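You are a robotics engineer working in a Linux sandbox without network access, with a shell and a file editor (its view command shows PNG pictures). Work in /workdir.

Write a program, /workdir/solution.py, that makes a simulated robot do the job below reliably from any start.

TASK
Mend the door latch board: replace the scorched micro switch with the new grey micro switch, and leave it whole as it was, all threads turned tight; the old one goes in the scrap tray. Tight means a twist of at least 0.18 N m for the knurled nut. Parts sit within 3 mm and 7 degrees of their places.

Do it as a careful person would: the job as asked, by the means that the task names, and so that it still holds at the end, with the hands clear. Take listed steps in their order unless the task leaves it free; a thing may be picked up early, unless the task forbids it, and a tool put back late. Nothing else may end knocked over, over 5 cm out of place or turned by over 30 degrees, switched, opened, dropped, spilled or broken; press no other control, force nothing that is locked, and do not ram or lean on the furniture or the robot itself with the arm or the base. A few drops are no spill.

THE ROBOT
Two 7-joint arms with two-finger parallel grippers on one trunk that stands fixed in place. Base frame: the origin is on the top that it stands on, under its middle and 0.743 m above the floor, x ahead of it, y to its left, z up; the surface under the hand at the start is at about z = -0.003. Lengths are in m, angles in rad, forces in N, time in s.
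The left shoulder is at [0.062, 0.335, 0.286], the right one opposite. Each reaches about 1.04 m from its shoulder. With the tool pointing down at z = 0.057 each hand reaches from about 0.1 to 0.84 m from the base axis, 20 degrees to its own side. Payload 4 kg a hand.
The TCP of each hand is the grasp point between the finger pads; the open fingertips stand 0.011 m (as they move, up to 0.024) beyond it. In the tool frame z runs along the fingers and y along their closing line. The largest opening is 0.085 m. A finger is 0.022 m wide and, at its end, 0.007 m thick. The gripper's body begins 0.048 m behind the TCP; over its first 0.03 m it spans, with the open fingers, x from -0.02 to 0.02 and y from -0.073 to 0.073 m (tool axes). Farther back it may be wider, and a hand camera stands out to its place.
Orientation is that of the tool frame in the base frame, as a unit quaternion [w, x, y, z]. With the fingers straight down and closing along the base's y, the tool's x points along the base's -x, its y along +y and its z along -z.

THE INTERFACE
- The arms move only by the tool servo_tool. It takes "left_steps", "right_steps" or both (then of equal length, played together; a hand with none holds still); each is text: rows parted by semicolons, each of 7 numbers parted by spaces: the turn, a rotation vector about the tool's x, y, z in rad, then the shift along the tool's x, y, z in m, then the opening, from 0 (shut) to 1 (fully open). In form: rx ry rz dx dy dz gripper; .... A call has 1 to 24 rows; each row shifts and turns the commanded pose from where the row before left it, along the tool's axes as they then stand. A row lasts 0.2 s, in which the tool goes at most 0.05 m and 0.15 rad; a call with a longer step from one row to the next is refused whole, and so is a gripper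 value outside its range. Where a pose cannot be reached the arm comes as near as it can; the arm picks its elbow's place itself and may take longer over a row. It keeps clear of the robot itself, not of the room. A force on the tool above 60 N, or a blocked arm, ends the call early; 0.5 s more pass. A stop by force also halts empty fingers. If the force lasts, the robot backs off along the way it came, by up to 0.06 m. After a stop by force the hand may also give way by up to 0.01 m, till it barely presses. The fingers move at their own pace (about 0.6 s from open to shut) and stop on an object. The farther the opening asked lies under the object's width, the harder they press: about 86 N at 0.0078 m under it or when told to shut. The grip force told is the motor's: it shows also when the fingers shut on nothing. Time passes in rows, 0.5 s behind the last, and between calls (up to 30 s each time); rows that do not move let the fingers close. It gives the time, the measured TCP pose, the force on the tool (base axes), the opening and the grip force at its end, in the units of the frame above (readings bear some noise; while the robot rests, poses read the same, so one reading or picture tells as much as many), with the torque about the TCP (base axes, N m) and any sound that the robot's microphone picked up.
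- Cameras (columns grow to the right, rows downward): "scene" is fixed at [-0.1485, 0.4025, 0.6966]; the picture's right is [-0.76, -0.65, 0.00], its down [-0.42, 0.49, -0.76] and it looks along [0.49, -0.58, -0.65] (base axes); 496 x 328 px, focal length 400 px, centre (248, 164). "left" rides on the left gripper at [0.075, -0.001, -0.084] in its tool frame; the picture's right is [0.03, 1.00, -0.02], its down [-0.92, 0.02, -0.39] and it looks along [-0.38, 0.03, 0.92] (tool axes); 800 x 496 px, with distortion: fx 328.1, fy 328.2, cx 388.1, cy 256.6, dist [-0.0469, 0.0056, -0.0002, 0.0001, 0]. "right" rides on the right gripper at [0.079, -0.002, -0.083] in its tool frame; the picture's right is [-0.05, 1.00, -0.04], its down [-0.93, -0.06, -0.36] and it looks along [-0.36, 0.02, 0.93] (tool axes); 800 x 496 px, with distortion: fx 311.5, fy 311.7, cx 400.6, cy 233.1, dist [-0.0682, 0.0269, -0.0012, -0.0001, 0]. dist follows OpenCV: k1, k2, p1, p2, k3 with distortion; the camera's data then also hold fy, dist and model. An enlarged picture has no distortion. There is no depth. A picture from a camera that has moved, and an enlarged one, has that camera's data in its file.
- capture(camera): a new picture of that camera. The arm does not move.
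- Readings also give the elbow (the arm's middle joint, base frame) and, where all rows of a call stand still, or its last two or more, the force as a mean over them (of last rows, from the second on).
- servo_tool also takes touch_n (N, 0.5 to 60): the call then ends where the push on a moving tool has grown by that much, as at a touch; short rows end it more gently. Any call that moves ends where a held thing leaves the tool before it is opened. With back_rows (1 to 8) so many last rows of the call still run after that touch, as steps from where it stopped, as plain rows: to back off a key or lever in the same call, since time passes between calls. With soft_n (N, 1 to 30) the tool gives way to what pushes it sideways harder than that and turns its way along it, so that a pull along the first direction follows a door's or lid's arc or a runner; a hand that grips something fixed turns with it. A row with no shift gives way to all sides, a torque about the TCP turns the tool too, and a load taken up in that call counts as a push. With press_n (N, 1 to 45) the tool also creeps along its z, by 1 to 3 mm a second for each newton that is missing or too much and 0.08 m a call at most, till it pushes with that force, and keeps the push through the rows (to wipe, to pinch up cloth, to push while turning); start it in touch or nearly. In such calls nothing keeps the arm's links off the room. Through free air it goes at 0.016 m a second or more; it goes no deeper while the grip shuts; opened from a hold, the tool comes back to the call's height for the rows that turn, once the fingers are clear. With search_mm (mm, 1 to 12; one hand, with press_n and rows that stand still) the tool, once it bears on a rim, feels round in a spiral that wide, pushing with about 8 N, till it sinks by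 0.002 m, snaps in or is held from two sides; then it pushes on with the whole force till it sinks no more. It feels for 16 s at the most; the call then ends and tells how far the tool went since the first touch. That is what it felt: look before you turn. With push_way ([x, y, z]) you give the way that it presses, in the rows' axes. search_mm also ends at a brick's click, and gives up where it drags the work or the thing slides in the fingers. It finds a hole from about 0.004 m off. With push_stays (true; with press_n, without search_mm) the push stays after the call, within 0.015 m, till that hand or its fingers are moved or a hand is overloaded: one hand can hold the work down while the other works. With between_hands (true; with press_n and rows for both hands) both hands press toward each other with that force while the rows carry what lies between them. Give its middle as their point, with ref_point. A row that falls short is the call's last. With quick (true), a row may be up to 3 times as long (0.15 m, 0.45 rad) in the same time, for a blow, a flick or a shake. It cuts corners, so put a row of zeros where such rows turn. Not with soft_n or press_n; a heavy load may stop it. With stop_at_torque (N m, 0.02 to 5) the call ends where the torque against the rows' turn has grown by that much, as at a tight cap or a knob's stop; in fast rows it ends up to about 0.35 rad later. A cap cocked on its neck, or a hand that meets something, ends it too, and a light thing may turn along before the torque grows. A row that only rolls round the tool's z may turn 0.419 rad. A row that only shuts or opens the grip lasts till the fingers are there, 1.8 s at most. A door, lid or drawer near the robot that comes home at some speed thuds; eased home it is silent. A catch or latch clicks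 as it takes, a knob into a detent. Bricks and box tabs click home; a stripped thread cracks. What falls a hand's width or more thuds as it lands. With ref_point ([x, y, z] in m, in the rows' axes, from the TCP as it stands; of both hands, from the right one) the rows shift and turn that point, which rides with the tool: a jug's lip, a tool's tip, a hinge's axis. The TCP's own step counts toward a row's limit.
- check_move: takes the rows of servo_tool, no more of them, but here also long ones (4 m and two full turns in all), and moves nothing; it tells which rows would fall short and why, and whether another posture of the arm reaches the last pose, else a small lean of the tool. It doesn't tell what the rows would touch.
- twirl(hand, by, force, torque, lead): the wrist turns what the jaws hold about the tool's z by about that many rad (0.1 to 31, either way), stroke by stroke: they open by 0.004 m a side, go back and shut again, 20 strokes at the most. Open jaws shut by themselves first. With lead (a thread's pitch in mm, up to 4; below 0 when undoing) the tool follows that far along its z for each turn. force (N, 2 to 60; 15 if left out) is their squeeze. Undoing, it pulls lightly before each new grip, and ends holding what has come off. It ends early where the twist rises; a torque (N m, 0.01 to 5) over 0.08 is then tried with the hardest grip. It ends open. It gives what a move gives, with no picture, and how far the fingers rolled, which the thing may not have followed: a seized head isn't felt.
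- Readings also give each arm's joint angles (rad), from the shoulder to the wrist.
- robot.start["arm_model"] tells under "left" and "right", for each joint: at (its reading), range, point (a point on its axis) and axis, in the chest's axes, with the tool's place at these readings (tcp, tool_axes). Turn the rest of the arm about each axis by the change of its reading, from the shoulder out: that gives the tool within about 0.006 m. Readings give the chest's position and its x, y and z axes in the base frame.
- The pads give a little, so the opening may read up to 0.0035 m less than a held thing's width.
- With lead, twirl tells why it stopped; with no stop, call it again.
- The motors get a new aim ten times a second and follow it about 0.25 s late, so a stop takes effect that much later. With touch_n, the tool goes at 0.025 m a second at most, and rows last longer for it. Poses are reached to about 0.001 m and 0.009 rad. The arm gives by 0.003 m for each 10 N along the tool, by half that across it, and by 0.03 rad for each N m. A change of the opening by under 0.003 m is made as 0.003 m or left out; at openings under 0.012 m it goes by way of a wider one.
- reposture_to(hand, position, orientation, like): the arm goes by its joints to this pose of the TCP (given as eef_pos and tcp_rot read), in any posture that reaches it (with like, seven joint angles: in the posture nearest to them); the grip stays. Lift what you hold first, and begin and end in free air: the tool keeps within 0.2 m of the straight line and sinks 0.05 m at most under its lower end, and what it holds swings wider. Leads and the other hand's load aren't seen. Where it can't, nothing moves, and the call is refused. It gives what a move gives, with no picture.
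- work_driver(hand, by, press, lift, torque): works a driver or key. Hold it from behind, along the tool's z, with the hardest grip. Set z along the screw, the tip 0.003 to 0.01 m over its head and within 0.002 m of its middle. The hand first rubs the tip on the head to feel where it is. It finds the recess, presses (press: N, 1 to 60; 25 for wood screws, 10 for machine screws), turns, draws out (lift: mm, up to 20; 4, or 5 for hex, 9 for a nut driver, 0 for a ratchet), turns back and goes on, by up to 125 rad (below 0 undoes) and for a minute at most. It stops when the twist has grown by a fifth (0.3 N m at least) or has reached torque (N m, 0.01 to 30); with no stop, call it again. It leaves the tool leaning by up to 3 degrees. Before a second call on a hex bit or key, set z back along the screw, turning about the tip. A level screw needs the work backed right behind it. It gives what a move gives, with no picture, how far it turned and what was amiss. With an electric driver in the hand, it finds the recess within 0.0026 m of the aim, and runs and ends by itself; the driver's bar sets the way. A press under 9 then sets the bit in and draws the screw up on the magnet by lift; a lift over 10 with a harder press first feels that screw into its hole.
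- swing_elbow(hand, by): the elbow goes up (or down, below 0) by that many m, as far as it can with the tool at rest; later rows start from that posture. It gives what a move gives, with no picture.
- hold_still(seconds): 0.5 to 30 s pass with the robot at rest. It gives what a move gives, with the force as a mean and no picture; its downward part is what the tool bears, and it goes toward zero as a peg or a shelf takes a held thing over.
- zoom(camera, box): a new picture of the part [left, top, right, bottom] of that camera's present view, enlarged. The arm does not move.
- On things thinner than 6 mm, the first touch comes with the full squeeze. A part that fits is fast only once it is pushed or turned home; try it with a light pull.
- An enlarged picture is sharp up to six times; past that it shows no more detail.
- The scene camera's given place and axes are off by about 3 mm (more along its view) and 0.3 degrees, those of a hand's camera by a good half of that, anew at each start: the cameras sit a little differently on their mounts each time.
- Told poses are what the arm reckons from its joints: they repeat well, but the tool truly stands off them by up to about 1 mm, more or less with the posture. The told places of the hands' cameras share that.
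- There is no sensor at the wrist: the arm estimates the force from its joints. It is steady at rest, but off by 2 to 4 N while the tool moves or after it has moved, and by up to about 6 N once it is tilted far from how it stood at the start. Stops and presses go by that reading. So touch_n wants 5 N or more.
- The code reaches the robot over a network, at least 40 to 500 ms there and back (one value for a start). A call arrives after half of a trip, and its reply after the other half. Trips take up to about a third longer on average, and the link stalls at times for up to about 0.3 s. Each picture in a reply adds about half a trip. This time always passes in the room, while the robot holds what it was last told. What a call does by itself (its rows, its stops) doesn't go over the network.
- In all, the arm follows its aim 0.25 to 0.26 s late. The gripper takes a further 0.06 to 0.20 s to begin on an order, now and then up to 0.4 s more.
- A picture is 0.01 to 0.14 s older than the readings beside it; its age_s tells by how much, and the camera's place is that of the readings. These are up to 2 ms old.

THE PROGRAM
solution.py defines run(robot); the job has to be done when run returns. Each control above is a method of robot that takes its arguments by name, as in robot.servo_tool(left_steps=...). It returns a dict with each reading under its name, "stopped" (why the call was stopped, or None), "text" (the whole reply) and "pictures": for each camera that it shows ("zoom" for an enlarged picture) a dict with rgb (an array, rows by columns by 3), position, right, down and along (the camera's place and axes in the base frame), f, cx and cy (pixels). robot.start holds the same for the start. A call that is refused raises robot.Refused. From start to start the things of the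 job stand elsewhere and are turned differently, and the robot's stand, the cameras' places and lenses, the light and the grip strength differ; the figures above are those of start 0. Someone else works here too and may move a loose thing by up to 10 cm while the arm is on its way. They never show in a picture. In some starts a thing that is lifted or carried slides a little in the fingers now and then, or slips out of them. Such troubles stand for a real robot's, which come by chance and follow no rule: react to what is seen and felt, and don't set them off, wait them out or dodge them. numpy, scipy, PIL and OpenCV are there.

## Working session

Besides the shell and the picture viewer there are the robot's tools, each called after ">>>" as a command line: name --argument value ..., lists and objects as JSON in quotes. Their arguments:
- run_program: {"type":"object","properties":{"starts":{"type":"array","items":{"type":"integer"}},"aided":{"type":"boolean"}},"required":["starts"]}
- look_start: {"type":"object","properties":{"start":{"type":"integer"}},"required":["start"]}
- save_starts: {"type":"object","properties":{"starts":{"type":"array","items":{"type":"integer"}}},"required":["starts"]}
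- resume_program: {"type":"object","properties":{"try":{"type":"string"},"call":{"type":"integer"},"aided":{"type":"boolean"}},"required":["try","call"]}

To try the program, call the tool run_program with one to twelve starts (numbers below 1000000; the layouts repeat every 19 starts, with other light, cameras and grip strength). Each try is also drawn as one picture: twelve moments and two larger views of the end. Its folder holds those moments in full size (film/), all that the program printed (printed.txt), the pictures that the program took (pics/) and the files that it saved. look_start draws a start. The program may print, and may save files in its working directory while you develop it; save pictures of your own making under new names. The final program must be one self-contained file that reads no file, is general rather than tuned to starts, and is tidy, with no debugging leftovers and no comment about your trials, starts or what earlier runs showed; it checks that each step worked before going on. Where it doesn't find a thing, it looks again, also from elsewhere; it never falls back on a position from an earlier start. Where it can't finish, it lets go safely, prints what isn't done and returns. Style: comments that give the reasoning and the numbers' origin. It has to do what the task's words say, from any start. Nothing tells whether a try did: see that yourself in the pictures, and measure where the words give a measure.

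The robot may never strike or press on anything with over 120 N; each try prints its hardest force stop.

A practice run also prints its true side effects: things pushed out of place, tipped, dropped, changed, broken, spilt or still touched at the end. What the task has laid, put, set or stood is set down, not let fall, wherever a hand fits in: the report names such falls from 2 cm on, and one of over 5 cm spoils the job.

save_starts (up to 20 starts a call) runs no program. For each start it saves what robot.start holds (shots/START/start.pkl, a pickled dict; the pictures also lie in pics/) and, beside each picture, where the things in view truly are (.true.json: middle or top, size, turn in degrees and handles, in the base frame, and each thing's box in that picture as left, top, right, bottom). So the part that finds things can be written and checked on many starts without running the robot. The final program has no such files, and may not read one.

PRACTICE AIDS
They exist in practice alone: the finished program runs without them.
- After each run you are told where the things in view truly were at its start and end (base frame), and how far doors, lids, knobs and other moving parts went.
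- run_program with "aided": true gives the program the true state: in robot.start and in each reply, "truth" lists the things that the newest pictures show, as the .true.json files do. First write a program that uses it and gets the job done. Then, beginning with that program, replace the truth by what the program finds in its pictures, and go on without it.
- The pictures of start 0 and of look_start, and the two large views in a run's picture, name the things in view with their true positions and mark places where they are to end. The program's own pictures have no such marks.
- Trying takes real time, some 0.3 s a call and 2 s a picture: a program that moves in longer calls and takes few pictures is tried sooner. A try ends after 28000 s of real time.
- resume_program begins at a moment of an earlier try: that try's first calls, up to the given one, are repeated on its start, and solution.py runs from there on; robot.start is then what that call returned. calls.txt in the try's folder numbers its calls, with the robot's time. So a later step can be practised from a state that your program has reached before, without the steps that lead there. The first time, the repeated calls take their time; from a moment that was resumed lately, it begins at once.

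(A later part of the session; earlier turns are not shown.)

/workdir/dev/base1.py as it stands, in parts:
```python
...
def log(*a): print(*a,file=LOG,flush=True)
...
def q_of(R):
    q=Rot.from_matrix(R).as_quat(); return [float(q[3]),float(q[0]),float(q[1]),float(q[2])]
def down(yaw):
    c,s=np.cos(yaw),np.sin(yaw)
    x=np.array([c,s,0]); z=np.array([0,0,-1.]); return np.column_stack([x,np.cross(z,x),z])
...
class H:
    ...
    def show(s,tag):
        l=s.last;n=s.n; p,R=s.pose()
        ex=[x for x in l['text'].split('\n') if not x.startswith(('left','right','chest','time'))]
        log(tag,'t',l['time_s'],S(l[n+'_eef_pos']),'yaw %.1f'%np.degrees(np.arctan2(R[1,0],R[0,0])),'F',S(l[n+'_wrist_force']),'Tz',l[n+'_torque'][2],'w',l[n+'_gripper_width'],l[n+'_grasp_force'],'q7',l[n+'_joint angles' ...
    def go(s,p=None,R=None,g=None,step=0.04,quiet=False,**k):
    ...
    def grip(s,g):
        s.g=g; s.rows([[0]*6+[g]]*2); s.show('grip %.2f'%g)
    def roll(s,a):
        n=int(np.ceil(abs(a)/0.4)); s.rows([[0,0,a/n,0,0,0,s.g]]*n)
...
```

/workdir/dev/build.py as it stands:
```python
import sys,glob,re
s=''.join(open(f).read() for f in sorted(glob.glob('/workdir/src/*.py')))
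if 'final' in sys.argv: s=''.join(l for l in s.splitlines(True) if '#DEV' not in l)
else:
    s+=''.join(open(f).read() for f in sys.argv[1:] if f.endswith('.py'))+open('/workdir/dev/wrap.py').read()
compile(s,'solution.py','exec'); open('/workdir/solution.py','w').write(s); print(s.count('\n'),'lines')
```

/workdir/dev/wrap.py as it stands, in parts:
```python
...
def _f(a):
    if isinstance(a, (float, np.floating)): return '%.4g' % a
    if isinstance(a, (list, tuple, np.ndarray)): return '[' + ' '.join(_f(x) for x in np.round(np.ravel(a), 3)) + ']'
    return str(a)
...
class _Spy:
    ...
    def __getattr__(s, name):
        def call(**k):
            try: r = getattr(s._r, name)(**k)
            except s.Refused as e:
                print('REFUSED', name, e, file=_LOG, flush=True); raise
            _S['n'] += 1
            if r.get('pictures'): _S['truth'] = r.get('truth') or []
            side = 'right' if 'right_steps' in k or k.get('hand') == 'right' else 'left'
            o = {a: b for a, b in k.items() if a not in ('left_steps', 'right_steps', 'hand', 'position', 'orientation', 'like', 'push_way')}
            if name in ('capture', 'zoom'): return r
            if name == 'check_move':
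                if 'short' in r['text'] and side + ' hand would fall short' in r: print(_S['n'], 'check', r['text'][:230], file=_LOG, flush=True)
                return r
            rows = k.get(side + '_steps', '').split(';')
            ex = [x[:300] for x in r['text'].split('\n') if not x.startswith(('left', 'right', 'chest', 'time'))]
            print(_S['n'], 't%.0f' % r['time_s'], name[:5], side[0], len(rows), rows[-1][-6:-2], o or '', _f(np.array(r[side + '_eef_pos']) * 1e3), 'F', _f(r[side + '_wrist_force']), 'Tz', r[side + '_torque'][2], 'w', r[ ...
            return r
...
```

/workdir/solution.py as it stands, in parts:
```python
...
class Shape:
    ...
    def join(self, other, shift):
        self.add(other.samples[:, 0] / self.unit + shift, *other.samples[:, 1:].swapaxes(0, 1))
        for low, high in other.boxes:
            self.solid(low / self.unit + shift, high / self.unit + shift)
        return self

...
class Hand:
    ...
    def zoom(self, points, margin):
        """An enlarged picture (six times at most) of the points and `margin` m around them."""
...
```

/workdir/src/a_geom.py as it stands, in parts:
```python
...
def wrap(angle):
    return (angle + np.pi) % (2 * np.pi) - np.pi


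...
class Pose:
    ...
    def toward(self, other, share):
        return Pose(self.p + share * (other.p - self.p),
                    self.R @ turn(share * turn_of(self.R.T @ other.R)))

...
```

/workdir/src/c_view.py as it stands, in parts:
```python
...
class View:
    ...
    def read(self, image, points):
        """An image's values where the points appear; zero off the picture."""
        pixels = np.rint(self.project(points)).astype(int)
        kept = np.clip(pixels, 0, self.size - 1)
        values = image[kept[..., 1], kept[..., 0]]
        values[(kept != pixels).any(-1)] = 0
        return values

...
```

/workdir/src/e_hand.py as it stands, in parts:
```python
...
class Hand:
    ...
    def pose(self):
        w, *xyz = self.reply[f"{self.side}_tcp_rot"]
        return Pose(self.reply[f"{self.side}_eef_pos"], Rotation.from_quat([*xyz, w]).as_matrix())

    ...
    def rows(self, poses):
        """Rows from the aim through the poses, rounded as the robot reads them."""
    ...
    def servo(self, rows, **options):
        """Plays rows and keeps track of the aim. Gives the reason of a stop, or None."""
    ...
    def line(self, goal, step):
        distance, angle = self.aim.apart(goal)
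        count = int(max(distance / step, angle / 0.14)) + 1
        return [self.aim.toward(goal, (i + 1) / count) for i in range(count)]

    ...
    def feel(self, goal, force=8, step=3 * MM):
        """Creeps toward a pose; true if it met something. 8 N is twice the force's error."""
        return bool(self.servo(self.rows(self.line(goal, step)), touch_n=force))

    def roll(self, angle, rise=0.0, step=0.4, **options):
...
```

```bash
cd /workdir && cut -c1-210 runs/010_start3/log.txt; wc -l src/*
```

```text
1 t4 servo r 16 1.00  [366 -182.4 430.2] F [0.9 0 -1] Tz -0.1 w 0.0852 0.0 q3,7 [0.78 -2.76] 
2 t8 servo l 14 1.00  [365.6 182.3 429.8] F [0.6 -1.4 0.7] Tz -0.19 w 0.0852 0.0 q3,7 [0.15 2.35] 
3 t17 repos r 1   [384.8 -193.1 1174] F [4.2 2 -0.7] Tz 0.12 w 0.0852 0.1 q3,7 [0.24 0.01] 
4 t25 repos l 1   [330.5 101.8 432.2] F [1.1 0.1 0.8] Tz -0.1 w 0.0852 0.0 q3,7 [0.11 0.02] 
    go_over 0 1 cost 8.811e-05 gap [0.056] route gap 0.05647 top 0.4322 [0.332 -0.764 0.38 -0 0 -0.25]
7 t28 servo l 7 1.00  [300.3 100.2 380.1] F [0.4 -1 0.8] Tz -0.06 w 0.0852 0.1 q3,7 [-0.03 0.01] 
    board? [0] True
    go_over 0 1 cost 6.285e-05 gap [0.057] route gap 0.05651 top 0.38 [0.483 -1.098 0.38 -0 -0 -0.3]
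11 t34 servo l 11 1.00  [280.7 -100.2 380.8] F [0.7 -0.5 1.1] Tz -0.23 w 0.0852 0.1 q3,7 [-0.22 -0.05] 
    board? [0 0.4 0.39 0.4 0.83 0.83 0.83 0.39 0.4 0.4 0.83 0.83 0.83] True
    go_over 60 135 cost 0.1572 gap [0.037] route gap 0.03701 top 0.3803 [0.68 -1.307 0.361 0.004 0.001 -0.228]
14 t40 servo l 12 1.00  [237.1 -326.8 362.1] F [1.3 -1.9 1.6] Tz -0.14 w 0.0852 0.1 q3,7 [-0.2 -0.04] 
    go_over 60 135 cost 0.0002878 gap [0.103] route gap 0.05723 top 0.38 [0.582 -1.072 0.361 0.005 0.001 -0.15]
17 t44 servo l 10 1.00  [338.8 -181.5 361.5] F [-0.4 -1.8 1.1] Tz -0.12 w 0.0852 0.1 q3,7 [-0.18 -0.07] 
    go_over 60 135 cost 0.0004248 gap [0.109] route gap 0.1085 top 0.38 [0.421 -0.93 0.361 0.007 0.001 -0.15]
20 t49 servo l 10 1.00  [312 -7.1 361.2] F [0.1 -1.3 1.5] Tz -0.06 w 0.0852 0.1 q3,7 [-0.17 -0.03] 
    go_over 60 135 cost 0.001014 gap [0.072] route gap 0.07202 top 0.38 [0.215 -0.913 0.361 0.013 0.002 -0.15]
23 t53 servo l 10 1.00  [191.5 159.7 360.9] F [-1.3 -1.9 1.3] Tz 0.02 w 0.0852 0.1 q3,7 [-0.1 0.07] 
    go_over 60 135 cost 5.719e-05 gap [0.107] route gap 0.07195 top 0.38 [0.455 -1.375 0.361 0.006 0.001 -0.15]
26 t58 servo l 14 1.00  [149 -116.6 361.8] F [0.9 -1.2 1.6] Tz -0.04 w 0.0852 0.0 q3,7 [-0.44 -0.11] 
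    board score 0.80 [0.264 -0.167 -0.008] 190.8 ERR [-1.5 0.4 -0.8] yaw -83.8/-84.0 tilt 0.0/0 size 0.19
    go_over 60 135 cost 0.0004184 gap [0.088] route gap 0.08827 top 0.38 [0.403 -1.168 0.151 0.007 0.001 -0.15]
29 t64 servo l 14 1.00  [217.3 -41.4 150.7] F [0.8 -1.7 0.6] Tz -0.04 w 0.0852 0.1 q3,7 [-0.28 -0.16] 
    go_over 60 135 cost 0.0001843 gap [0.087] route gap 0.08683 top 0.1507 [0.539 -1.235 0.151 0.005 0.001 -0.15]
33 t68 servo l 8 1.00  [237.3 -178.8 150.9] F [-0.8 -0.7 0.9] Tz -0.04 w 0.0852 0.1 q3,7 [-0.26 -0.18] 
    board score 0.86 [0.264 -0.167 -0.008] 190.1 ERR [-0.7 0.1 -0.7] yaw -83.7/-84.0 tilt 0.0/0 size 0.19
    go_over 60 135 cost 0.0007896 gap [0.101] route gap 0.0726 top 0.2194 [0.264 -0.796 0.219 0.011 0.002 -0.15]
37 t76 servo l 18 1.00  [244.8 140.6 219.4] F [0.3 -1.5 0.7] Tz -0.07 w 0.0852 0.0 q3,7 [-0.16 0.03] 
    recognise scrap tray score 1.00 [0.29 0.098 -0.008] [1 1 0.46 0.46] ERR [-2.1 0.5 -0.9] yaw -83.0/-84.0 tilt 0.0/0
    go_over 60 135 cost 8.24e-05 gap [0.096] route gap 0.09635 top 0.2194 [0.428 -1.388 0.208 0.007 0.001 -0.15]
41 t83 servo l 14 1.00  [136.9 -91 208.5] F [0.8 -1.6 1.3] Tz -0.06 w 0.0852 0.0 q3,7 [-0.44 -0.2] 
    recognise new switch score 0.97 [0.157 -0.151 -0.007] [0.97 0.48 0.61 0.36 0.43 0.22 0.29 0.08] ERR [-0.6 0.8 0.4] yaw -150.1/-150.0 tilt 0.0/0
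    go_over 0 1 cost 0.0003353 gap [0.035] route gap 0.035 top 0.2084 [0.455 -1.129 0.081 -0 0 -0]
45 t89 servo l 12 0.43  [254.7 -81.8 80.9] F [0.6 -1.6 1.4] Tz -0.12 w 0.0376 0.1 q3,7 [-0.25 -0.2] 
    stroke 0.016 [-3.529 1.271] [-3.529 1.271] [34 34 34 34 34 34 34 34 34 34 34 34 34 34 34 34 34]
48 t92 servo l 4 0.43  [254.2 -81.5 81.4] F [-0.7 -1.1 1.7] Tz -0.14 w 0.0376 0.0 q3,7 [0.68 -0.67] 
49 t94 servo l 2 0.43  [255 -81.4 80.5] F [-0.3 -0.3 1.8] Tz -0.11 w 0.0376 0.1 q3,7 [0.67 -0.67] 
51 t97 servo l 7 0.43  [255.4 -81.7 81.3] F [0.3 -2.4 0.9] Tz -0.11 w 0.0376 0.1 q3,7 [-0.99 0.45] 
52 t98 servo l 2 0.43  [255 -81.8 80.9] F [0.1 -1.5 1] Tz -0.04 w 0.0376 0.0 q3,7 [-0.99 0.45] 
    on stud first nut score 0.84 [0.255 -0.082 0.025] [0.48 0.27 -5.21] ERR [-0.8 -0.2 0.4] yaw -83.7/-84.0 tilt 0.0/0
54 t102 swing l 1  {'by': 0.2} [255 -81.8 81] F [0.2 -0.9 -0.6] Tz -0.01 w 0.0376 0.1 q3,7 [-0.26 1] 
    go_over 0 1 cost 0.06001 gap [0.035] route gap 0.035 top 0.102 [0.62 -1.219 0.081 0 0 -0]
56 t106 servo l 12 0.43  [273.7 -252.5 80] F [0.5 -0.8 1.2] Tz -0.07 w 0.0376 0.1 q3,7 [0.02 0.01] 
    stroke 0.016 [-3.619 1.181] [-3.619 1.181] [35 35 35 35 35 35 35 35 35 35 35 35 35 35 35 35 35]
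59 t109 servo l 4 0.43  [273.1 -252.3 79.9] F [0.9 -1.1 0.4] Tz -0.09 w 0.0376 0.0 q3,7 [0.96 -0.72] 
60 t110 servo l 2 0.43  [273.8 -252.3 81.1] F [0.5 -0.7 0.4] Tz -0.1 w 0.0376 0.0 q3,7 [0.96 -0.72] 
62 t113 servo l 6 0.43  [274.2 -251.4 80.9] F [0.1 -0.5 1] Tz 0.03 w 0.0376 0.0 q3,7 [-0.75 0.81] 
63 t115 servo l 2 0.43  [274 -252.1 80.8] F [-0.3 -0.7 0.9] Tz 0.05 w 0.0376 0.0 q3,7 [-0.75 0.81] 
    on stud second nut score 0.86 [0.274 -0.253 0.026] [0.5 0.26 -4.01] ERR [0.1 0.4 0.6] yaw -83.7/12.0 tilt 0.0/0
65 t118 swing l 1  {'by': 0.2} [273.9 -251.8 81] F [-0.3 -1 0.1] Tz -0.04 w 0.0376 0.0 q3,7 [-0.23 1.07] 
    go_over 4 36 cost 0.06382 gap [0.053] route gap 0.03669 top 0.102 [0.492 -1.381 0.05 -1.238 0 -0]
67 t121 servo l 10 0.59  [152.9 -153.1 49.1] F [-0.6 -1.3 -0.2] Tz -0.12 w 0.0504 0.0 q3,7 [-0.26 1.01] 
    sight new switch score 0.98 [0.158 -0.151 -0.008] [0.8 -0.47 -0.69] ERR [0.2 0.3 -0.3] yaw -150.0/-150.0 tilt 0.0/0
69 t124 servo l 2 0.33  [153.1 -153.4 32.8] F [0.3 -2 0.6] Tz 0.0 w 0.0284 0.1 q3,7 [-0.26 1] 
70 t125 servo l 5 0.33 {'touch_n': 8} [153.9 -153.3 18.8] F [0.8 -1.4 1.2] Tz -0.03 w 0.0284 0.1 q3,7 [-0.25 1] 
71 t127 servo l 2 0.11  [153.9 -153.5 19.3] F [0 -1.2 0.9] Tz -0.03 w 0.0168 45.7 q3,7 [-0.25 1] 
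72 t129 servo l 4 0.11  [153.7 -153.6 39.2] F [1.4 -1 0.8] Tz -0.11 w 0.0168 45.9 q3,7 [-0.26 1] 
    held new switch score 0.96 [0.158 -0.151 0.012] [-0.67 -0.05 -0.09] [0 0.01 0] ERR [-0.6 0.6 0.5] yaw -150.1/-150.0 tilt 0.5/0
    go_over 181 300 cost 0.7875 gap [0.038] route gap 0.04939 top 0.102 [0.421 -1.334 0.034 -1.174 0.006 0.007]
75 t133 servo l 10 0.11  [159 -79.6 32.9] F [0.5 -1.5 1.4] Tz -0.11 w 0.0168 45.8 q3,7 [-0.22 0.92] 
    held new switch score 0.95 [0.163 -0.076 0.007] [0.04 -0.01 -0.06] [0 0 0] ERR [-0.1 -0.1 0.9] yaw -143.7/-144.0 tilt 0.1/1
77 t136 servo l 2 0.11  [159 -79.8 23.6] F [-0.8 -2 1.4] Tz -0.13 w 0.0168 45.6 q3,7 [-0.21 0.91] 
78 t138 servo l 6 0.11 {'touch_n': 8} [159.3 -80.9 19.4] F [-0.1 -0.7 2.6] Tz -0.1 w 0.0168 46.3 q3,7 [-0.21 0.9] ["stopped in row 6 (left hand): the force on the tool changed by as much as was asked; the comma
    set down [0.344 -1.355 0.821]
79 t139 servo l 2 0.33  [158.9 -79.4 19.5] F [-0.4 -1.4 1.1] Tz -0.1 w 0.0288 0.0 q3,7 [-0.21 0.9] 
80 t141 servo l 5 0.33  [158.7 -79.7 49.6] F [0.5 -2 -0.4] Tz -0.11 w 0.0288 0.0 q3,7 [-0.24 0.92] 
    sight new switch score 0.97 [0.163 -0.076 -0.008] [-0.45 2.13 0.49] ERR [-0.2 0.7 -0.3] yaw -143.7/-144.0 tilt 0.0/0
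    cpu 6.907
   84 src/a_geom.py
  165 src/b_shape.py
  217 src/c_view.py
   55 src/d_room.py
  286 src/e_hand.py
  105 src/f_parts.py
  440 src/g_job.py
 1352 total
```

```bash
cd /workdir && grep stopped runs/010_start3/log.txt | cut -c130-; python3 - <<'E'
s=open('/workdir/src/e_hand.py').read()
s=s.replace('''        return bool(self.servo(self.rows(self.line(goal, step)), touch_n=force))
''','''        start, readings = self.aim, self.readings
        stopped = self.servo(self.rows(self.line(goal, step)), touch_n=force)
        if stopped:                     # the aim stays on the line, as far as the tool got
            way = goal.p - start.p
            self.aim = start.toward(goal, (self.pose.p - start.p) @ way / (way @ way))
            self.readings = min(readings, 2)
        return bool(stopped)
''')
open('/workdir/src/e_hand.py','w').write(s)
s=open('/workdir/dev/wrap.py').read()
s=s.replace("ex = [x[:300] for x","ex = ['TOUCH' if 'changed by as much' in x else x[:300] for x")
s=s.replace("ex or '', file","'el', _f(np.round(r[side + '_elbow'], 2)), ex or '', file")
open('/workdir/dev/wrap.py','w').write(s)
E
python3 dev/build.py
```

```text
w 6 (left hand): the force on the tool changed by as much as was asked; the commanded pose now lies on the row's line, as far along as the tool got"]
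1413 lines
```

>>> run_program --starts '[3,5,7]' --aided true

```text
start 3: the program ran to its end; ended at 629 s after 301 calls; force stops 0; side effects: the hand isn't clear of latch keeper; picture: runs/011_start3/film.png
truly, at the start (base frame, m): cam lever middle [0.303, -0.127, 0.015], turned -84.0 degrees; cam lever middle [0.313, -0.225, 0.015], turned -84.0 degrees; red micro switch middle [0.255, -0.119, 0.014], turned -174.0 degrees; grey micro switch middle [0.154, -0.155, -0.002], turned -150.0 degrees; blue micro switch middle [0.266, -0.219, 0.014], turned -174.0 degrees; keeper bar middle [0.265, -0.167, 0.028], turned -84.0 degrees; knurled nut middle [0.256, -0.082, 0.033], turned -84.0 degrees; knurled nut middle [0.274, -0.253, 0.034], turned 12.0 degrees; scorched micro switch middle [0.26, -0.169, 0.014], turned -174.0 degrees; latch scrap top [0.292, 0.098, -0.004], turned -84.0 degrees; cordless drill middle [0.415, -0.567, 0.103], turned 122.0 degrees; latch leaflet middle [0.548, -0.096, 0.131], turned -77.0 degrees; scrap tray middle [0.292, 0.098, 0.006], turned -84.0 degrees; latte mug middle [0.634, -0.498, 0.06], turned 143.0 degrees; kitchen cleaner spray middle [0.406, 0.295, 0.127], turned -52.0 degrees; switch carton middle [0.55, 0.275, 0.025], turned -78.0 degrees
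truly, at the end (base frame, m): cam lever middle [0.303, -0.127, 0.015], turned -84.0 degrees; cam lever middle [0.313, -0.225, 0.015], turned -84.0 degrees; red micro switch middle [0.254, -0.119, 0.014], turned -174.0 degrees; grey micro switch middle [0.26, -0.169, 0.014], turned -174.0 degrees; blue micro switch middle [0.265, -0.219, 0.014], turned -174.0 degrees; keeper bar middle [0.264, -0.167, 0.028], turned -84.0 degrees; knurled nut middle [0.256, -0.082, 0.039], turned 101.0 degrees; knurled nut middle [0.221, -0.321, 0.0], turned -176.0 degrees; scorched micro switch middle [0.292, 0.096, 0.001], turned -84.0 degrees; latch scrap top [0.292, 0.098, -0.004], turned -84.0 degrees; scrap tray middle [0.292, 0.098, 0.006], turned -84.0 degrees; latch leaflet middle [0.548, -0.096, 0.131], turned -77.0 degrees; kitchen cleaner spray middle [0.406, 0.295, 0.127], turned -52.0 degrees

start 5: the program ran to its end; ended at 217 s after 122 calls; force stops 0; side effects: none; picture: runs/011_start5/film.png
truly, at the start (base frame, m): cam lever middle [0.203, -0.163, 0.023], turned -91.0 degrees; cam lever middle [0.201, -0.265, 0.023], turned -91.0 degrees; red micro switch middle [0.155, -0.149, 0.022], turned 179.0 degrees; grey micro switch middle [0.199, -0.387, 0.005], turned -170.0 degrees; blue micro switch middle [0.153, -0.253, 0.022], turned 179.0 degrees; keeper bar middle [0.159, -0.2, 0.036], turned -91.0 degrees; knurled nut middle [0.161, -0.111, 0.043], turned 132.0 degrees; knurled nut middle [0.157, -0.288, 0.042], turned -91.0 degrees; scorched micro switch middle [0.154, -0.201, 0.022], turned 179.0 degrees; latch scrap top [0.24, 0.075, 0.003], turned -85.0 degrees; latch leaflet middle [0.481, -0.226, 0.13], turned -96.0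 degrees; cordless drill middle [0.108, -0.563, 0.11], turned -39.0 degrees; scrap tray middle [0.24, 0.075, 0.012], turned -85.0 degrees; switch carton middle [0.54, 0.266, 0.036], turned -43.0 degrees
truly, at the end (base frame, m): cam lever middle [0.203, -0.163, 0.023], turned -91.0 degrees; cam lever middle [0.201, -0.265, 0.023], turned -91.0 degrees; red micro switch middle [0.155, -0.149, 0.022], turned 179.0 degrees; grey micro switch middle [0.199, -0.387, 0.005], turned -170.0 degrees; blue micro switch middle [0.153, -0.253, 0.022], turned 179.0 degrees; keeper bar middle [0.158, -0.2, 0.036], turned -91.0 degrees; knurled nut middle [0.141, -0.019, 0.008], turned -141.0 degrees; knurled nut middle [0.157, -0.288, 0.042], turned -91.0 degrees; scorched micro switch middle [0.154, -0.201, 0.022], turned 179.0 degrees; latch scrap top [0.24, 0.075, 0.003], turned -85.0 degrees; scrap tray middle [0.24, 0.075, 0.012], turned -85.0 degrees; latch leaflet middle [0.481, -0.226, 0.13], turned -96.0 degrees
ion.py", line 1276, in over_nut
    hand.go_over([self.nut_tool(nut, middle)], [0], 0.02)
    ~~~~~~~~~~~~^^^^^^^^^^^^^^^^^^^^^^^^^^^^^^^^^^^^^^^^^
  File "solution.py", line 813, in go_over
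    raise Trouble("the hand found no clear way there")
<run_path>.Trouble: the hand found no clear way there

start 7: the program ran to its end; ended at 517 s after 313 calls; force stops 0; side effects: the hand isn't clear of latch nut0; picture: runs/011_start7/film.png
truly, at the start (base frame, m): cam lever middle [0.293, -0.122, 0.02], turned -48.0 degrees; cam lever middle [0.358, -0.194, 0.02], turned -48.0 degrees; red micro switch middle [0.25, -0.144, 0.019], turned -138.0 degrees; grey micro switch middle [0.45, -0.176, 0.003], turned 52.0 degrees; blue micro switch middle [0.317, -0.217, 0.019], turned -138.0 degrees; keeper bar middle [0.286, -0.176, 0.033], turned -48.0 degrees; knurled nut middle [0.229, -0.114, 0.038], turned -48.0 degrees; knurled nut middle [0.344, -0.239, 0.038], turned -48.0 degrees; scorched micro switch middle [0.284, -0.18, 0.019], turned -138.0 degrees; latte mug middle [0.429, -0.407, 0.065], turned 169.0 degrees; latch leaflet middle [0.55, -0.091, 0.127], turned -46.0 degrees; scrap tray middle [0.155, 0.075, 0.011], turned -35.0 degrees
truly, at the end (base frame, m): cam lever middle [0.293, -0.122, 0.02], turned -48.0 degrees; cam lever middle [0.358, -0.194, 0.02], turned -48.0 degrees; red micro switch middle [0.25, -0.144, 0.019], turned -138.0 degrees; grey micro switch middle [0.284, -0.18, 0.019], turned -137.0 degrees; blue micro switch middle [0.317, -0.217, 0.019], turned -138.0 degrees; keeper bar middle [0.287, -0.177, 0.033], turned -48.0 degrees; knurled nut middle [0.229, -0.114, 0.042], turned 126.0 degrees; knurled nut middle [0.281, -0.301, 0.006], turned 122.0 degrees; scorched micro switch middle [0.156, 0.076, 0.006], turned -94.0 degrees; latch scrap top [0.155, 0.075, 0.001], turned -35.0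 degrees; scrap tray middle [0.155, 0.075, 0.011], turned -35.0 degrees; latch leaflet middle [0.55, -0.091, 0.127], turned -46.0 degrees; latte mug middle [0.429, -0.407, 0.065], turned 169.0 degrees
```

```bash
cd /workdir; sed -n '/on stud first/,$p' runs/011_start3/log.txt | head -10 | cut -c1-170; grep -v "^[0-9]\|go_over" runs/011_start7/log.txt | cut -c1-190 | tail -n +5; tail -5 runs/011_start5/log.txt | cut -c1-200; grep -B3 -A3 check runs/011_start5/log.txt | cut -c1-300 | tail -12
```

```text
    on stud first nut score 0.76 [0.255 -0.082 0.025] [0.78 0.5 -4.9] ERR [-0.8 -0.2 0.5] yaw -83.6/-84.0 tilt 0.0/0
54 t102 servo l 4 0.43  [255 -81.5 81] F [0.4 -0.8 -0.9] Tz -0.02 w 0.0376 0.0 q3,7 [-1.41 1.42] el [0.42 0.18 0.45] 
55 t104 servo l 6 0.43  [255 -82.1 60.5] F [0 -2.5 1.1] Tz -0.01 w 0.0376 0.0 q3,7 [-1.37 1.4] el [0.42 0.18 0.44] 
56 t106 servo l 2 0.00  [255.1 -82 60.7] F [0.5 -2 1.6] Tz -0.04 w 0.026 58.0 q3,7 [-1.37 1.4] el [0.42 0.18 0.44] 
57 t110 servo l 13 0.00  [255.8 -81.9 61.4] F [-0.5 1.3 4.9] Tz -0.06 w 0.0256 58.8 q3,7 [0.89 -1.68] el [0.03 0.02 0.57] 
58 t112 servo l 2 0.39  [255.7 -82.5 60.4] F [-0.1 0.2 0.9] Tz -0.11 w 0.0332 0.1 q3,7 [0.88 -1.68] el [0.03 0.02 0.57] 
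59 t116 servo l 12 0.39  [256.2 -82.4 60.4] F [0.1 -1.4 0.4] Tz -0.12 w 0.0332 0.1 q3,7 [-1.12 1.52] el [0.38 0.17 0.51] 
60 t118 servo l 2 0.39  [255.4 -82.2 60.1] F [0.2 -1.1 1.3] Tz -0.09 w 0.0332 0.1 q3,7 [-1.12 1.52] el [0.38 0.17 0.51] 
61 t120 servo l 2 0.00  [255.5 -82.1 61] F [0.5 -0.9 2.1] Tz -0.12 w 0.0252 58.8 q3,7 [-1.12 1.52] el [0.38 0.17 0.51] 
62 t124 servo l 13 0.00  [255.6 -82.2 61.5] F [-0.6 2.2 1.6] Tz -0.14 w 0.0252 58.6 q3,7 [1.08 -1.56] el [0 -0 0.54] 
    recognise new switch score 0.76 [0.448 -0.179 -0.002] [0.76 0.34 0.29 0.22 0.43 0.28 0.16 0.16] ERR [0.2 0.8 -0] yaw 51.7/52.0 tilt 0.0/0
    stroke 0.016 [-3.606 1.194] [-3.606 1.194] [34 34 34 34 34 34 34 34 34 34 34 34 34 34 34 34 34]
    on stud first nut score 0.87 [0.229 -0.114 0.03] [0.34 -0.3 -4.92] ERR [0.4 0.3 0.1] yaw -47.5/-48.0 tilt 0.0/0
    held first nut score 0.93 [0.229 -0.113 0.065] [-0.36 -0.19 0.92] [-0 -0 -0] ERR [0 -0.2 -1] yaw -47.4/-176.0 tilt 0.2/1
    held first nut score 0.90 [0.161 -0.16 0.01] [-0.24 0 0.3] [0 -0 -0] ERR [-0.5 -0.6 -1.3] yaw -107.3/124.0 tilt 0.1/1
    set down [0.599 -1.138 -0.191]
    sight first nut score 0.87 [0.161 -0.16 -0.003] [0.46 1.18 0.14] ERR [0.1 0.1 -0.6] yaw -107.4/124.0 tilt 0.0/0
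    stroke 0.016 [-3.507 1.293] [-3.507 1.293] [34 34 34 34 34 34 34 34 34 34 34 34 34 34 34 34 34]
    on stud second nut score 0.84 [0.344 -0.238 0.029] [-0.07 -0.32 -5.21] ERR [-0.2 0.6 -0.1] yaw -47.5/-47.0 tilt 0.0/0
    held second nut score 0.97 [0.344 -0.238 0.065] [-0.21 -0.19 0.84] [-0 -0 0] ERR [0.6 -0.3 -1] yaw -47.4/-178.0 tilt 0.1/0
    held second nut score 0.97 [0.28 -0.3 0.01] [-0.15 -0.01 0.21] [0 -0 -0] ERR [0 0.1 -1.3] yaw -107.1/122.0 tilt 0.3/0
    set down [0.581 -1.561 -0.015]
    sight second nut score 0.89 [0.281 -0.301 -0.003] [0.62 0.66 -0.03] ERR [0.1 -0 -0.8] yaw -107.4/122.0 tilt 0.0/0
    sight keeper bar score 0.77 [0.286 -0.175 0.024] [-0.43 1.13 0.12] ERR [0.3 0.4 -1] yaw -47.4/-48.0 tilt 0.0/0
    held keeper bar score 0.81 [0.287 -0.175 0.063] [-0.07 0.14 -0.09] [-0.01 0 0] ERR [0.6 0.3 -1.3] yaw -47.4/-47.0 tilt 0.4/0
    held keeper bar score 0.63 [0.199 -0.3 0.012] [-0.22 0.08 -0.18] [-0 -0 -0] ERR [-0.6 -0 -1] yaw -47.2/-47.0 tilt 0.2/0
    set down [1.357 -0.792 0.358]
    sight keeper bar score 0.73 [0.201 -0.301 -0.003] [-0.52 -0.3 0.33] ERR [-0.2 -0.2 -0.9] yaw -47.5/-48.0 tilt 0.0/0
    light [133 60 113]
    sight scorched switch score 0.87 [0.287 -0.176 0.014] [-0.12 -0.23 0.63] ERR [-0 0.2 0.3] yaw -137.6/-138.0 tilt 0.0/0
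    held scorched switch score 0.83 [0.286 -0.176 0.044] [0.15 0.04 0.29] [-0 0 0] ERR [0.7 0.7 0.1] yaw -137.6/-138.0 tilt 0.3/0
    sight scrap tray score 0.89 [0.155 0.076 -0.004] [0.2 -0.6 -1.2] ERR [0.1 0.9 -2.2] yaw -34.1/-35.0 tilt 0.0/0
    held scorched switch score 0.78 [0.156 0.081 0.081] [0.16 -0.04 -0.24] [0 0.01 0] ERR [0.4 0.3 0.5] yaw -95.4/-95.0 tilt 0.6/0
    set down [0.829 0.752 1.802]
    sight scorched switch score 0.90 [0.156 0.081 0.001] [0.4 -0.34 1.74] ERR [0.3 0.2 0.5] yaw -94.4/-94.0 tilt 0.0/0
    sight new switch score 0.92 [0.448 -0.18 -0.002] [-0.14 -0.69 0.08] ERR [0 0.1 0.1] yaw 51.7/52.0 tilt 0.0/0
    held new switch score 0.93 [0.448 -0.181 0.017] [-0.16 -0.07 0.13] [0 0 0] ERR [-0.3 -0.5 0.5] yaw 51.6/52.0 tilt 0.1/0
    fit_in costs 1.541 -0.9227
    held new switch score 0.83 [0.143 -0.055 0.012] [-0.18 0 0.24] [0 -0 -0] ERR [-0.5 -0.4 0.4] yaw -137.7/-138.0 tilt 0.4/0
    set down [0.335 0.169 0.994]
    sight new switch score 0.98 [0.143 -0.056 -0.003] [0.23 0.32 0.59] ERR [0.6 -0.4 -0.3] yaw -137.7/-138.0 tilt 0.0/0
    sight new switch score 0.94 [0.143 -0.055 -0.003] [0.21 0.2 -0.01] ERR [0.8 -0.3 -0.3] yaw -137.5/-138.0 tilt 0.0/0
    held new switch score 0.84 [0.143 -0.055 0.017] [-0.62 -0.06 -0.18] [0 0 0] ERR [-0.2 -0.3 -0.3] yaw -137.6/-137.0 tilt 0.2/0
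    board near new switch score 0.77 [0.286 -0.176 -0.003] [-0.62 -0.66 -0.29] 
    held new switch score 0.95 [0.287 -0.176 0.044] [-0.3 0.02 0.32] [-0 -0 -0] ERR [-0.5 -0.6 -0.7] yaw -137.5/-137.0 tilt 0.1/0
    set down [0.071 -0.985 0.615]
    sight new switch score 0.77 [0.286 -0.176 0.013] [0.05 1.48 0.18] ERR [-0.4 0.2 -0.4] yaw -137.6/-137.0 tilt 0.4/0
    sight keeper bar score 0.73 [0.201 -0.301 -0.003] [0.01 -0.05 0.18] ERR [-0.2 -0.3 -0.7] yaw -47.5/-48.0 tilt 0.0/0
    held keeper bar score 0.72 [0.201 -0.301 0.017] [-0.4 0.11 -0.21] [-0 -0 -0] ERR [-0.3 0.5 -0.8] yaw -47.6/-48.0 tilt 0.1/0
    fit_in costs 0 -1
    board near keeper bar score 0.62 [0.287 -0.176 -0.003] [-0.23 -0.07 0.2] 
    held keeper bar score 0.84 [0.287 -0.176 0.065] [0.23 0.04 0.02] [-0.01 -0 0] ERR [0.4 0.1 -0.4] yaw -47.7/-48.0 tilt 0.4/0
    set down [-0.269 -0.97 0.428]
    sight keeper bar score 0.84 [0.286 -0.176 0.024] [0.12 0.39 -0.51] ERR [-0.5 0.7 -1.4] yaw -47.6/-48.0 tilt 0.5/0
    sight first nut score 0.00 [0.161 -0.16 -0.003] [-0 0 0] ERR [-38.9 38.1 -0.6] yaw -107.4/122.0 tilt 0.0/0
    recognise first nut score 0.76 [0.2 -0.198 -0.003] [0.76 0.76 0.76 0.76 0.62 0.62 0.65 0.66] ERR [0.4 0.5 -0.7] yaw 83.7/122.0 tilt 0.0/0
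    sight first nut score 0.90 [0.2 -0.198 -0.003] [-0.49 -0.74 0.08] ERR [-0.1 -0.3 -0.7] yaw 83.7/122.0 tilt 0.0/0
    held first nut score 0.86 [0.199 -0.197 0.017] [-1.7 -0.04 0.13] [0 -0 -0] ERR [0.3 0.6 -0.8] yaw 83.7/122.0 tilt 0.3/0
    fit_in costs 0 -1
    board near first nut score 0.78 [0.286 -0.176 -0.003] [-0.18 -0.02 0.13] 
    held first nut score 0.93 [0.23 -0.113 0.064] [-0.2 0.02 0.23] [0 -0 0] ERR [-0.1 0.9 -1.2] yaw 87.7/126.0 tilt 0.1/0
    set down [-0.248 0.375 -1.619]
    sight first nut score 0.84 [0.229 -0.113 0.034] [0.16 -0.51 -1.12] ERR [0.1 0.6 0.1] yaw 87.4/126.0 tilt 0.0/0
    stroke 0.016 [-3.607 1.193] [-3.607 1.193] [34 34 34 34 34 34 34 34 34 34 34 34 34 34 34 34 34]
    on stud first nut score 0.90 [0.229 -0.114 0.034] [0.14 -0.29 -0.68] ERR [0.3 0.5 0.4] yaw 87.4/126.0 tilt 0.0/0
    cpu 9.676
  File "solution.py", line 813, in go_over
    raise Trouble("the hand found no clear way there")
<run_path>.Trouble: the hand found no clear way there

    cpu 5.832
117 t215 servo l 2 0.44  [140.8 -19.7 30.1] F [1.4 1.6 -0.1] Tz -0.02 w 0.0387 0.0 q3,7 [-0.04 -1.39] el [0.13 0.1 0.63] 
118 t217 servo l 5 0.44  [140.8 -19.5 60.5] F [0.9 0.3 -0.8] Tz 0.05 w 0.0387 0.0 q3,7 [-0.04 -1.38] el [0.12 0.12 0.65] 
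    sight first nut score 0.69 [0.14 -0.019 -0.001] [-0.1 0.05 0.46] ERR [-1.1 -0.5 0.1] yaw -151.3/-141.0 tilt 0.0/0
120 check left hand would fall short: row 12 (row 12: the arm would meet the robot's body; short by 0.015 m and 0.017 rad; no clear posture reaches the last pose from here; it does with the tool turned by [-0.244, 0.122, 0.0] rad about the 
121 check left hand would fall short: row 16 (row 16: the arm would meet the robot's body; short by 0.014 m and 0.0 rad; no clear posture reaches the last pose from here; it does with the tool turned by [-0.244, 0.122, 0.0] rad about the ba
122 check left hand would fall short: row 16 (row 16: the arm would meet the robot's body; short by 0.016 m and 0.0 rad; no clear posture reaches the last pose from here; it does with the tool turned by [-0.244, 0.122, 0.0] rad about the ba
Traceback (most recent call last):
  File "solution.py", line 1409, in run
    try: _run(_Spy(robot))
```

```bash
cd /workdir && for s in 3 7; do grep -E " l 1[23] 0.(00|39|38)" runs/011_start$s/log.txt | sed -E 's/.*(q3,7.*)/\1/' | awk 'NR%6<2' | tr '\n' ' ' | sed 's/q3,7//g'; echo; done; cp dev/base1.py solution.py && cat >> solution.py <<'E'
def probe(h,p,yaws,tag):
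    out=[]
    for yaw in yaws:
        R=down(np.radians(yaw)); rows=[]; pc,Rc=h.p,h.R
        y0=np.degrees(np.arctan2(Rc[1,0],Rc[0,0]))
        for pp,RR in [(pc,down(np.radians((y0+yaw)/2))),(pc,R),(np.array([*p[:2],pc[2]]),R),(np.array(p),R)]:
            rows.append([*Rot.from_matrix(Rc.T@RR).as_rotvec(),*(Rc.T@(pp-pc)),h.g]); pc,Rc=pp,RR
        r=h.r.check_move(left_steps='; '.join(' '.join('%.4f'%v for v in r) for r in rows))
        import re
        t=r.get('left hand would fall short')
        out.append('%d:%s'%(yaw,'ok' if not t else t[:9]+t[t.index(':'):][14:45]+re.search(r'short by ([\d.]+)',t).group(1)))
    log(tag,out)
def run(robot):
    L=H(robot,'left'); Rr=H(robot,'right'); L.g=0.42
    L.go([*L.p[:2],0.11]); L.go([0.23,-0.24,0.11],down(np.radians(-80)))
    Y=range(-230,80,20)
    probe(L,[0.157,-0.288,0.069],Y,'as is')
    for b,q in ((0.4,(-0.5,0.6,0.7)),(-1.2,(0,0.3,0.7)),(1.9,(0,0.05,0.1)),(-1.2,(0.5,0.1,0.1))):
        sl=np.cumsum(q); re_=np.array([.4208,.3144,.3095]); Rz=Rot.from_rotvec([0,0,b]).as_matrix()
        p=np.array([.06,-.33,.2857])+Rz@[re_@np.sin(sl),0,re_@np.cos(sl)]; R=Rz@Rot.from_rotvec([0,sl[2],0]).as_matrix()@np.diag([-1,-1,1.])
        try:
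            r=robot.reposture_to(hand='right',position=p.tolist(),orientation=q_of(R),like=[b,q[0],0,q[1],0,q[2],0]); log(r['right_joint angles'])
            probe(L,[0.157,-0.288,0.069],Y,str((b,q)))
        except robot.Refused as e: log(e)
E
```

```text
 [0.89 -1.68] el [0.03 0.02 0.57]   [-1.07 1.55] el [0.37 0.17 0.52]   [1.03 -1.59] el [0.01 0 0.55]   [-1.07 1.56] el [0.37 0.17 0.53]   [1.03 -1.59] el [0.01 0 0.55]   [-1.03 1.58] el [0.36 0.17 0.53]   [1.02 -1.59] el [0.01 0 0.55]   [1.15 -1.84] el [0.03 -0.06 0.44]   [-0.87 1.96] el [0.31 0.04 0.47]   [0.87 -1.94] el [0.06 -0.05 0.48]   [-0.97 1.9] el [0.32 0.05 0.46]   [1.15 -1.83] el [0.03 -0.06 0.44]   [-0.9 1.93] el [0.31 0.05 0.46]  
 [0.91 -1.7] el [0.01 0.01 0.56]   [-0.97 1.66] el [0.33 0.13 0.54]   [0.94 -1.67] el [0 0.01 0.56]   [-1.17 1.54] el [0.37 0.14 0.5]   [1.01 -1.64] el [-0.01 0 0.55]   [-1.16 1.55] el [0.37 0.14 0.5]   [0.94 -1.68] el [0 0.01 0.55]   [-1.03 1.92] el [0.35 0.07 0.44]   [0.85 -1.98] el [0.12 -0.04 0.47]   [-0.95 1.95] el [0.34 0.07 0.45]   [0.89 -1.96] el [0.11 -0.05 0.47]   [-0.94 1.96] el [0.34 0.07 0.45]   [0.98 -1.93] el [0.1 -0.05 0.46]  
```

>>> resume_program --try "011_start5" --call 118

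```text
start 5: the program ran to its end; ended at 247 s after 86 calls; force stops 0; side effects: none; picture: runs/012_start5/film.png
truly, at the start (base frame, m): cam lever middle [0.203, -0.163, 0.023], turned -91.0 degrees; cam lever middle [0.201, -0.265, 0.023], turned -91.0 degrees; red micro switch middle [0.155, -0.149, 0.022], turned 179.0 degrees; grey micro switch middle [0.199, -0.387, 0.005], turned -170.0 degrees; blue micro switch middle [0.153, -0.253, 0.022], turned 179.0 degrees; keeper bar middle [0.159, -0.2, 0.036], turned -91.0 degrees; knurled nut middle [0.161, -0.111, 0.043], turned 132.0 degrees; knurled nut middle [0.157, -0.288, 0.042], turned -91.0 degrees; scorched micro switch middle [0.154, -0.201, 0.022], turned 179.0 degrees; latch scrap top [0.24, 0.075, 0.003], turned -85.0 degrees; latte mug middle [0.52, -0.603, 0.067], turned -168.0 degrees; latch leaflet middle [0.481, -0.226, 0.13], turned -96.0 degrees; scrap tray middle [0.24, 0.075, 0.012], turned -85.0 degrees; switch carton middle [0.54, 0.266, 0.036], turned -43.0 degrees
truly, at the end (base frame, m): cam lever middle [0.203, -0.163, 0.023], turned -91.0 degrees; cam lever middle [0.201, -0.265, 0.023], turned -91.0 degrees; red micro switch middle [0.155, -0.149, 0.022], turned 179.0 degrees; grey micro switch middle [0.199, -0.387, 0.005], turned -170.0 degrees; blue micro switch middle [0.153, -0.253, 0.022], turned 179.0 degrees; keeper bar middle [0.158, -0.2, 0.036], turned -91.0 degrees; knurled nut middle [0.141, -0.019, 0.008], turned -141.0 degrees; knurled nut middle [0.157, -0.288, 0.042], turned -91.0 degrees; scorched micro switch middle [0.154, -0.201, 0.022], turned 179.0 degrees; latch scrap top [0.24, 0.075, 0.003], turned -85.0 degrees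; latch leaflet middle [0.481, -0.226, 0.13], turned -96.0 degrees; scrap tray middle [0.24, 0.075, 0.012], turned -85.0 degrees
```

```bash
cd /workdir && cat runs/012*/log.txt | sed "s/ meet the robot's//g; s/; short//g"
```

```text
go [0.141,-0.0194,0.11] t 217.6 [0.1402,-0.0201,0.1107] yaw -0.3 F [0.3,-0.7,-0.2] Tz 0.09 w 0.0357 0.1 q7 -1.372 
go [0.23,-0.24,0.11] t 220.2 [0.2306,-0.2394,0.1109] yaw -79.8 F [-0.1,0.3,-1.0] Tz 0.07 w 0.0357 0.1 q7 -0.098 
as is ["-230:row 3, 4 d body 0.019", '-210:row 3, 4 d meet the other arm by 0.022', '-190:row 3, 4 d meet the other arm by 0.033', "-170:row 3, 4 d body 0.044", "-150:row 3, 4 d body 0.046", "-130:row 3, 4 d body 0.036", '-110:row 3, 4 d meet the other arm by 0.023', "-90:row 3, 4 d body 0.014", "-70:row 3, 4 d body 0.019", "-50:row 3, 4 d body 0.019", "-30:row 3, 4 d body 0.007", "-10:row 4 (rod body 0.017", "10:row 3, 4 d body 0.008", "30:row 3, 4 d body 0.005", "50:row 3, 4 d body 0.007", '70:ok']
[0.407, -0.504, 0.007, 0.609, -0.009, 0.693, 0.01]
(0.4, (-0.5, 0.6, 0.7)) ["-230:row 3, 4 d body 0.019", '-210:row 3, 4 d meet the other arm by 0.021', '-190:row 3, 4 d meet the other arm by 0.03', "-170:row 3, 4 d body 0.042", "-150:row 3, 4 d body 0.045", "-130:row 3, 4 d body 0.036", '-110:row 3, 4 d meet the other arm by 0.023', '-90:row 3, 4 d meet the other arm by 0.014', "-70:row 3, 4 d body 0.019", "-50:row 3, 4 d body 0.019", "-30:row 3, 4 d body 0.007", "-10:row 4 (rod body 0.017", "10:row 3, 4 d body 0.008", "30:row 3, 4 d body 0.005", "50:row 3, 4 d body 0.007", '70:ok']
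[-1.018, -0.012, 0.195, 0.323, -0.023, 0.682, 0.012]
(-1.2, (0, 0.3, 0.7)) ["-230:row 3, 4 d body 0.019", '-210:row 3, 4 d meet the other arm by 0.026', '-190:row 3, 4 d meet the other arm by 0.041', "-170:row 3, 4 d body 0.046", '-150:row 3, 4 d meet the other arm by 0.051', "-130:row 3, 4 d body 0.042", '-110:row 3, 4 d meet the other arm by 0.037', '-90:row 3, 4 d meet the other arm by 0.014', "-70:row 3, 4 d body 0.019", "-50:row 3, 4 d body 0.019", "-30:row 3, 4 d body 0.007", "-10:row 3, 4 d body 0.005", "10:row 3, 4 d body 0.01", "30:row 3, 4 d body 0.008", "50:row 3, 4 d body 0.008", '70:ok']
[1.323, 0.012, -0.733, 0.051, 0.19, 0.091, -0.033]
(1.9, (0, 0.05, 0.1)) ['-230:row 3, 4 d meet the other arm by 0.03', '-210:row 3, 4 d meet the other arm by 0.031', '-190:row 3, 4 d meet the other arm by 0.041', "-170:row 3, 4 d body 0.046", "-150:row 3, 4 d body 0.042", "-130:row 3, 4 d body 0.042", '-110:row 3, 4 d meet the other arm by 0.046', '-90:row 3, 4 d meet the other arm by 0.034', '-70:row 3, 4 d meet the other arm by 0.036', '-50:row 3, 4 d meet the other arm by 0.036', '-30:row 3, 4 d meet the other arm by 0.036', '-10:row 3, 4 d meet the other arm by 0.037', '10:row 3, 4 d meet the other arm by 0.037', '30:row 3, 4 d meet the other arm by 0.036', '50:row 3, 4 d meet the other arm by 0.036', '70:row 3, 4 d meet the other arm by 0.036']
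[-1.215, 0.511, -0.103, 0.08, 0.061, 0.106, 0.03]
(-1.2, (0.5, 0.1, 0.1)) ["-230:row 3, 4 d body 0.019", '-210:row 3, 4 d meet the other arm by 0.025', '-190:row 3, 4 d meet the other arm by 0.041', "-170:row 3, 4 d body 0.046", '-150:row 3, 4 d meet the other arm by 0.051', "-130:row 3, 4 d body 0.041", '-110:row 3, 4 d meet the other arm by 0.038', '-90:row 3, 4 d meet the other arm by 0.015', "-70:row 3, 4 d body 0.019", "-50:row 3, 4 d body 0.019", "-30:row 3, 4 d body 0.007", "-10:row 3, 4 d body 0.005", "10:row 3, 4 d body 0.011", "30:row 3, 4 d body 0.008", "50:row 3, 4 d body 0.01", '70:ok']
```

```bash
cd /workdir
tail -3 runs/011_start7/log.txt | cut -c1-200; cp dev/base1.py solution.py && cat >> solution.py <<'E'
def nut(h):
    r=h.r.zoom(camera='left',box=[250,250,550,436])
    log('   T',[(t['centre'],t['yaw'],t['tilt'],t['foot_top_z']) for t in r['truth'] if 'nut' in t['name']][:1])
def run(robot):
    L=H(robot,'left'); L.g=0.39; p=np.array([0.2293,-0.1136,L.p[2]]); y0=np.arctan2(L.R[1,0],L.R[0,0])
    L.go(p,down(y0)); L.roll(-1.6); nut(L)
    for k in range(18):
        L.go(p,down(y0+1.6),quiet=True)
        L.g=0.25; L.rows([[0]*6+[L.g]]*2)
        L.rows([[0,0,0.2,0,0,0.00003,L.g]]*16,stop_at_torque=0.2); L.show('stroke %d'%k); st=L.last['stopped']
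        if st: break
        L.g=0.39; L.rows([[0]*6+[L.g]]*2); nut(L); L.roll(-3.2)
    nut(L); L.grip(0.39); nut(L)
    L.go(p,down(y0+1.6)); L.grip(0)
    for k in range(24):
        L.rows([[0,0,0.05,0,0,0,L.g]]*(1 if k<12 else 3)+[[0]*6+[L.g]]*2); L.show('step')
        if k%3==2: nut(L)
E
```

```text
312 t515 servo l 1 0.43  [228.9 -113.8 85] F [-0.1 -1.5 -0.8] Tz -0.04 w 0.0372 0.0 q3,7 [-1 0.47] el [0.33 0.14 0.55] 
313 t517 servo l 5 0.43  [229.3 -113 65.2] F [-0.6 -1.3 0.3] Tz 0.11 w 0.0372 0.1 q3,7 [-0.97 0.44] el [0.33 0.14 0.54] 
    cpu 9.676
```

>>> resume_program --try "011_start7" --call 313 --aided true

```text
start 7: the program ran to its end; ended at 576 s after 49 calls; force stops 0; side effects: latch nut0 is still touched; picture: runs/013_start7/film.png
truly, at the start (base frame, m): cam lever middle [0.293, -0.122, 0.02], turned -48.0 degrees; cam lever middle [0.358, -0.194, 0.02], turned -48.0 degrees; red micro switch middle [0.25, -0.144, 0.019], turned -138.0 degrees; grey micro switch middle [0.45, -0.176, 0.003], turned 52.0 degrees; blue micro switch middle [0.317, -0.217, 0.019], turned -138.0 degrees; keeper bar middle [0.286, -0.176, 0.033], turned -48.0 degrees; knurled nut middle [0.229, -0.114, 0.038], turned -48.0 degrees; knurled nut middle [0.344, -0.239, 0.038], turned -48.0 degrees; scorched micro switch middle [0.284, -0.18, 0.019], turned -138.0 degrees; latch leaflet middle [0.55, -0.091, 0.127], turned -46.0 degrees; scrap tray middle [0.155, 0.075, 0.011], turned -35.0 degrees
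truly, at the end (base frame, m): cam lever middle [0.293, -0.122, 0.02], turned -48.0 degrees; cam lever middle [0.358, -0.194, 0.02], turned -48.0 degrees; red micro switch middle [0.25, -0.144, 0.019], turned -138.0 degrees; grey micro switch middle [0.284, -0.18, 0.019], turned -137.0 degrees; blue micro switch middle [0.317, -0.217, 0.019], turned -138.0 degrees; keeper bar middle [0.288, -0.176, 0.033], turned -48.0 degrees; knurled nut middle [0.229, -0.114, 0.042], turned 148.0 degrees; knurled nut middle [0.281, -0.301, 0.006], turned 122.0 degrees; scorched micro switch middle [0.156, 0.076, 0.006], turned -94.0 degrees; scrap tray middle [0.155, 0.075, 0.011], turned -35.0 degrees; latch leaflet middle [0.55, -0.091, 0.127], turned -46.0 degrees
```

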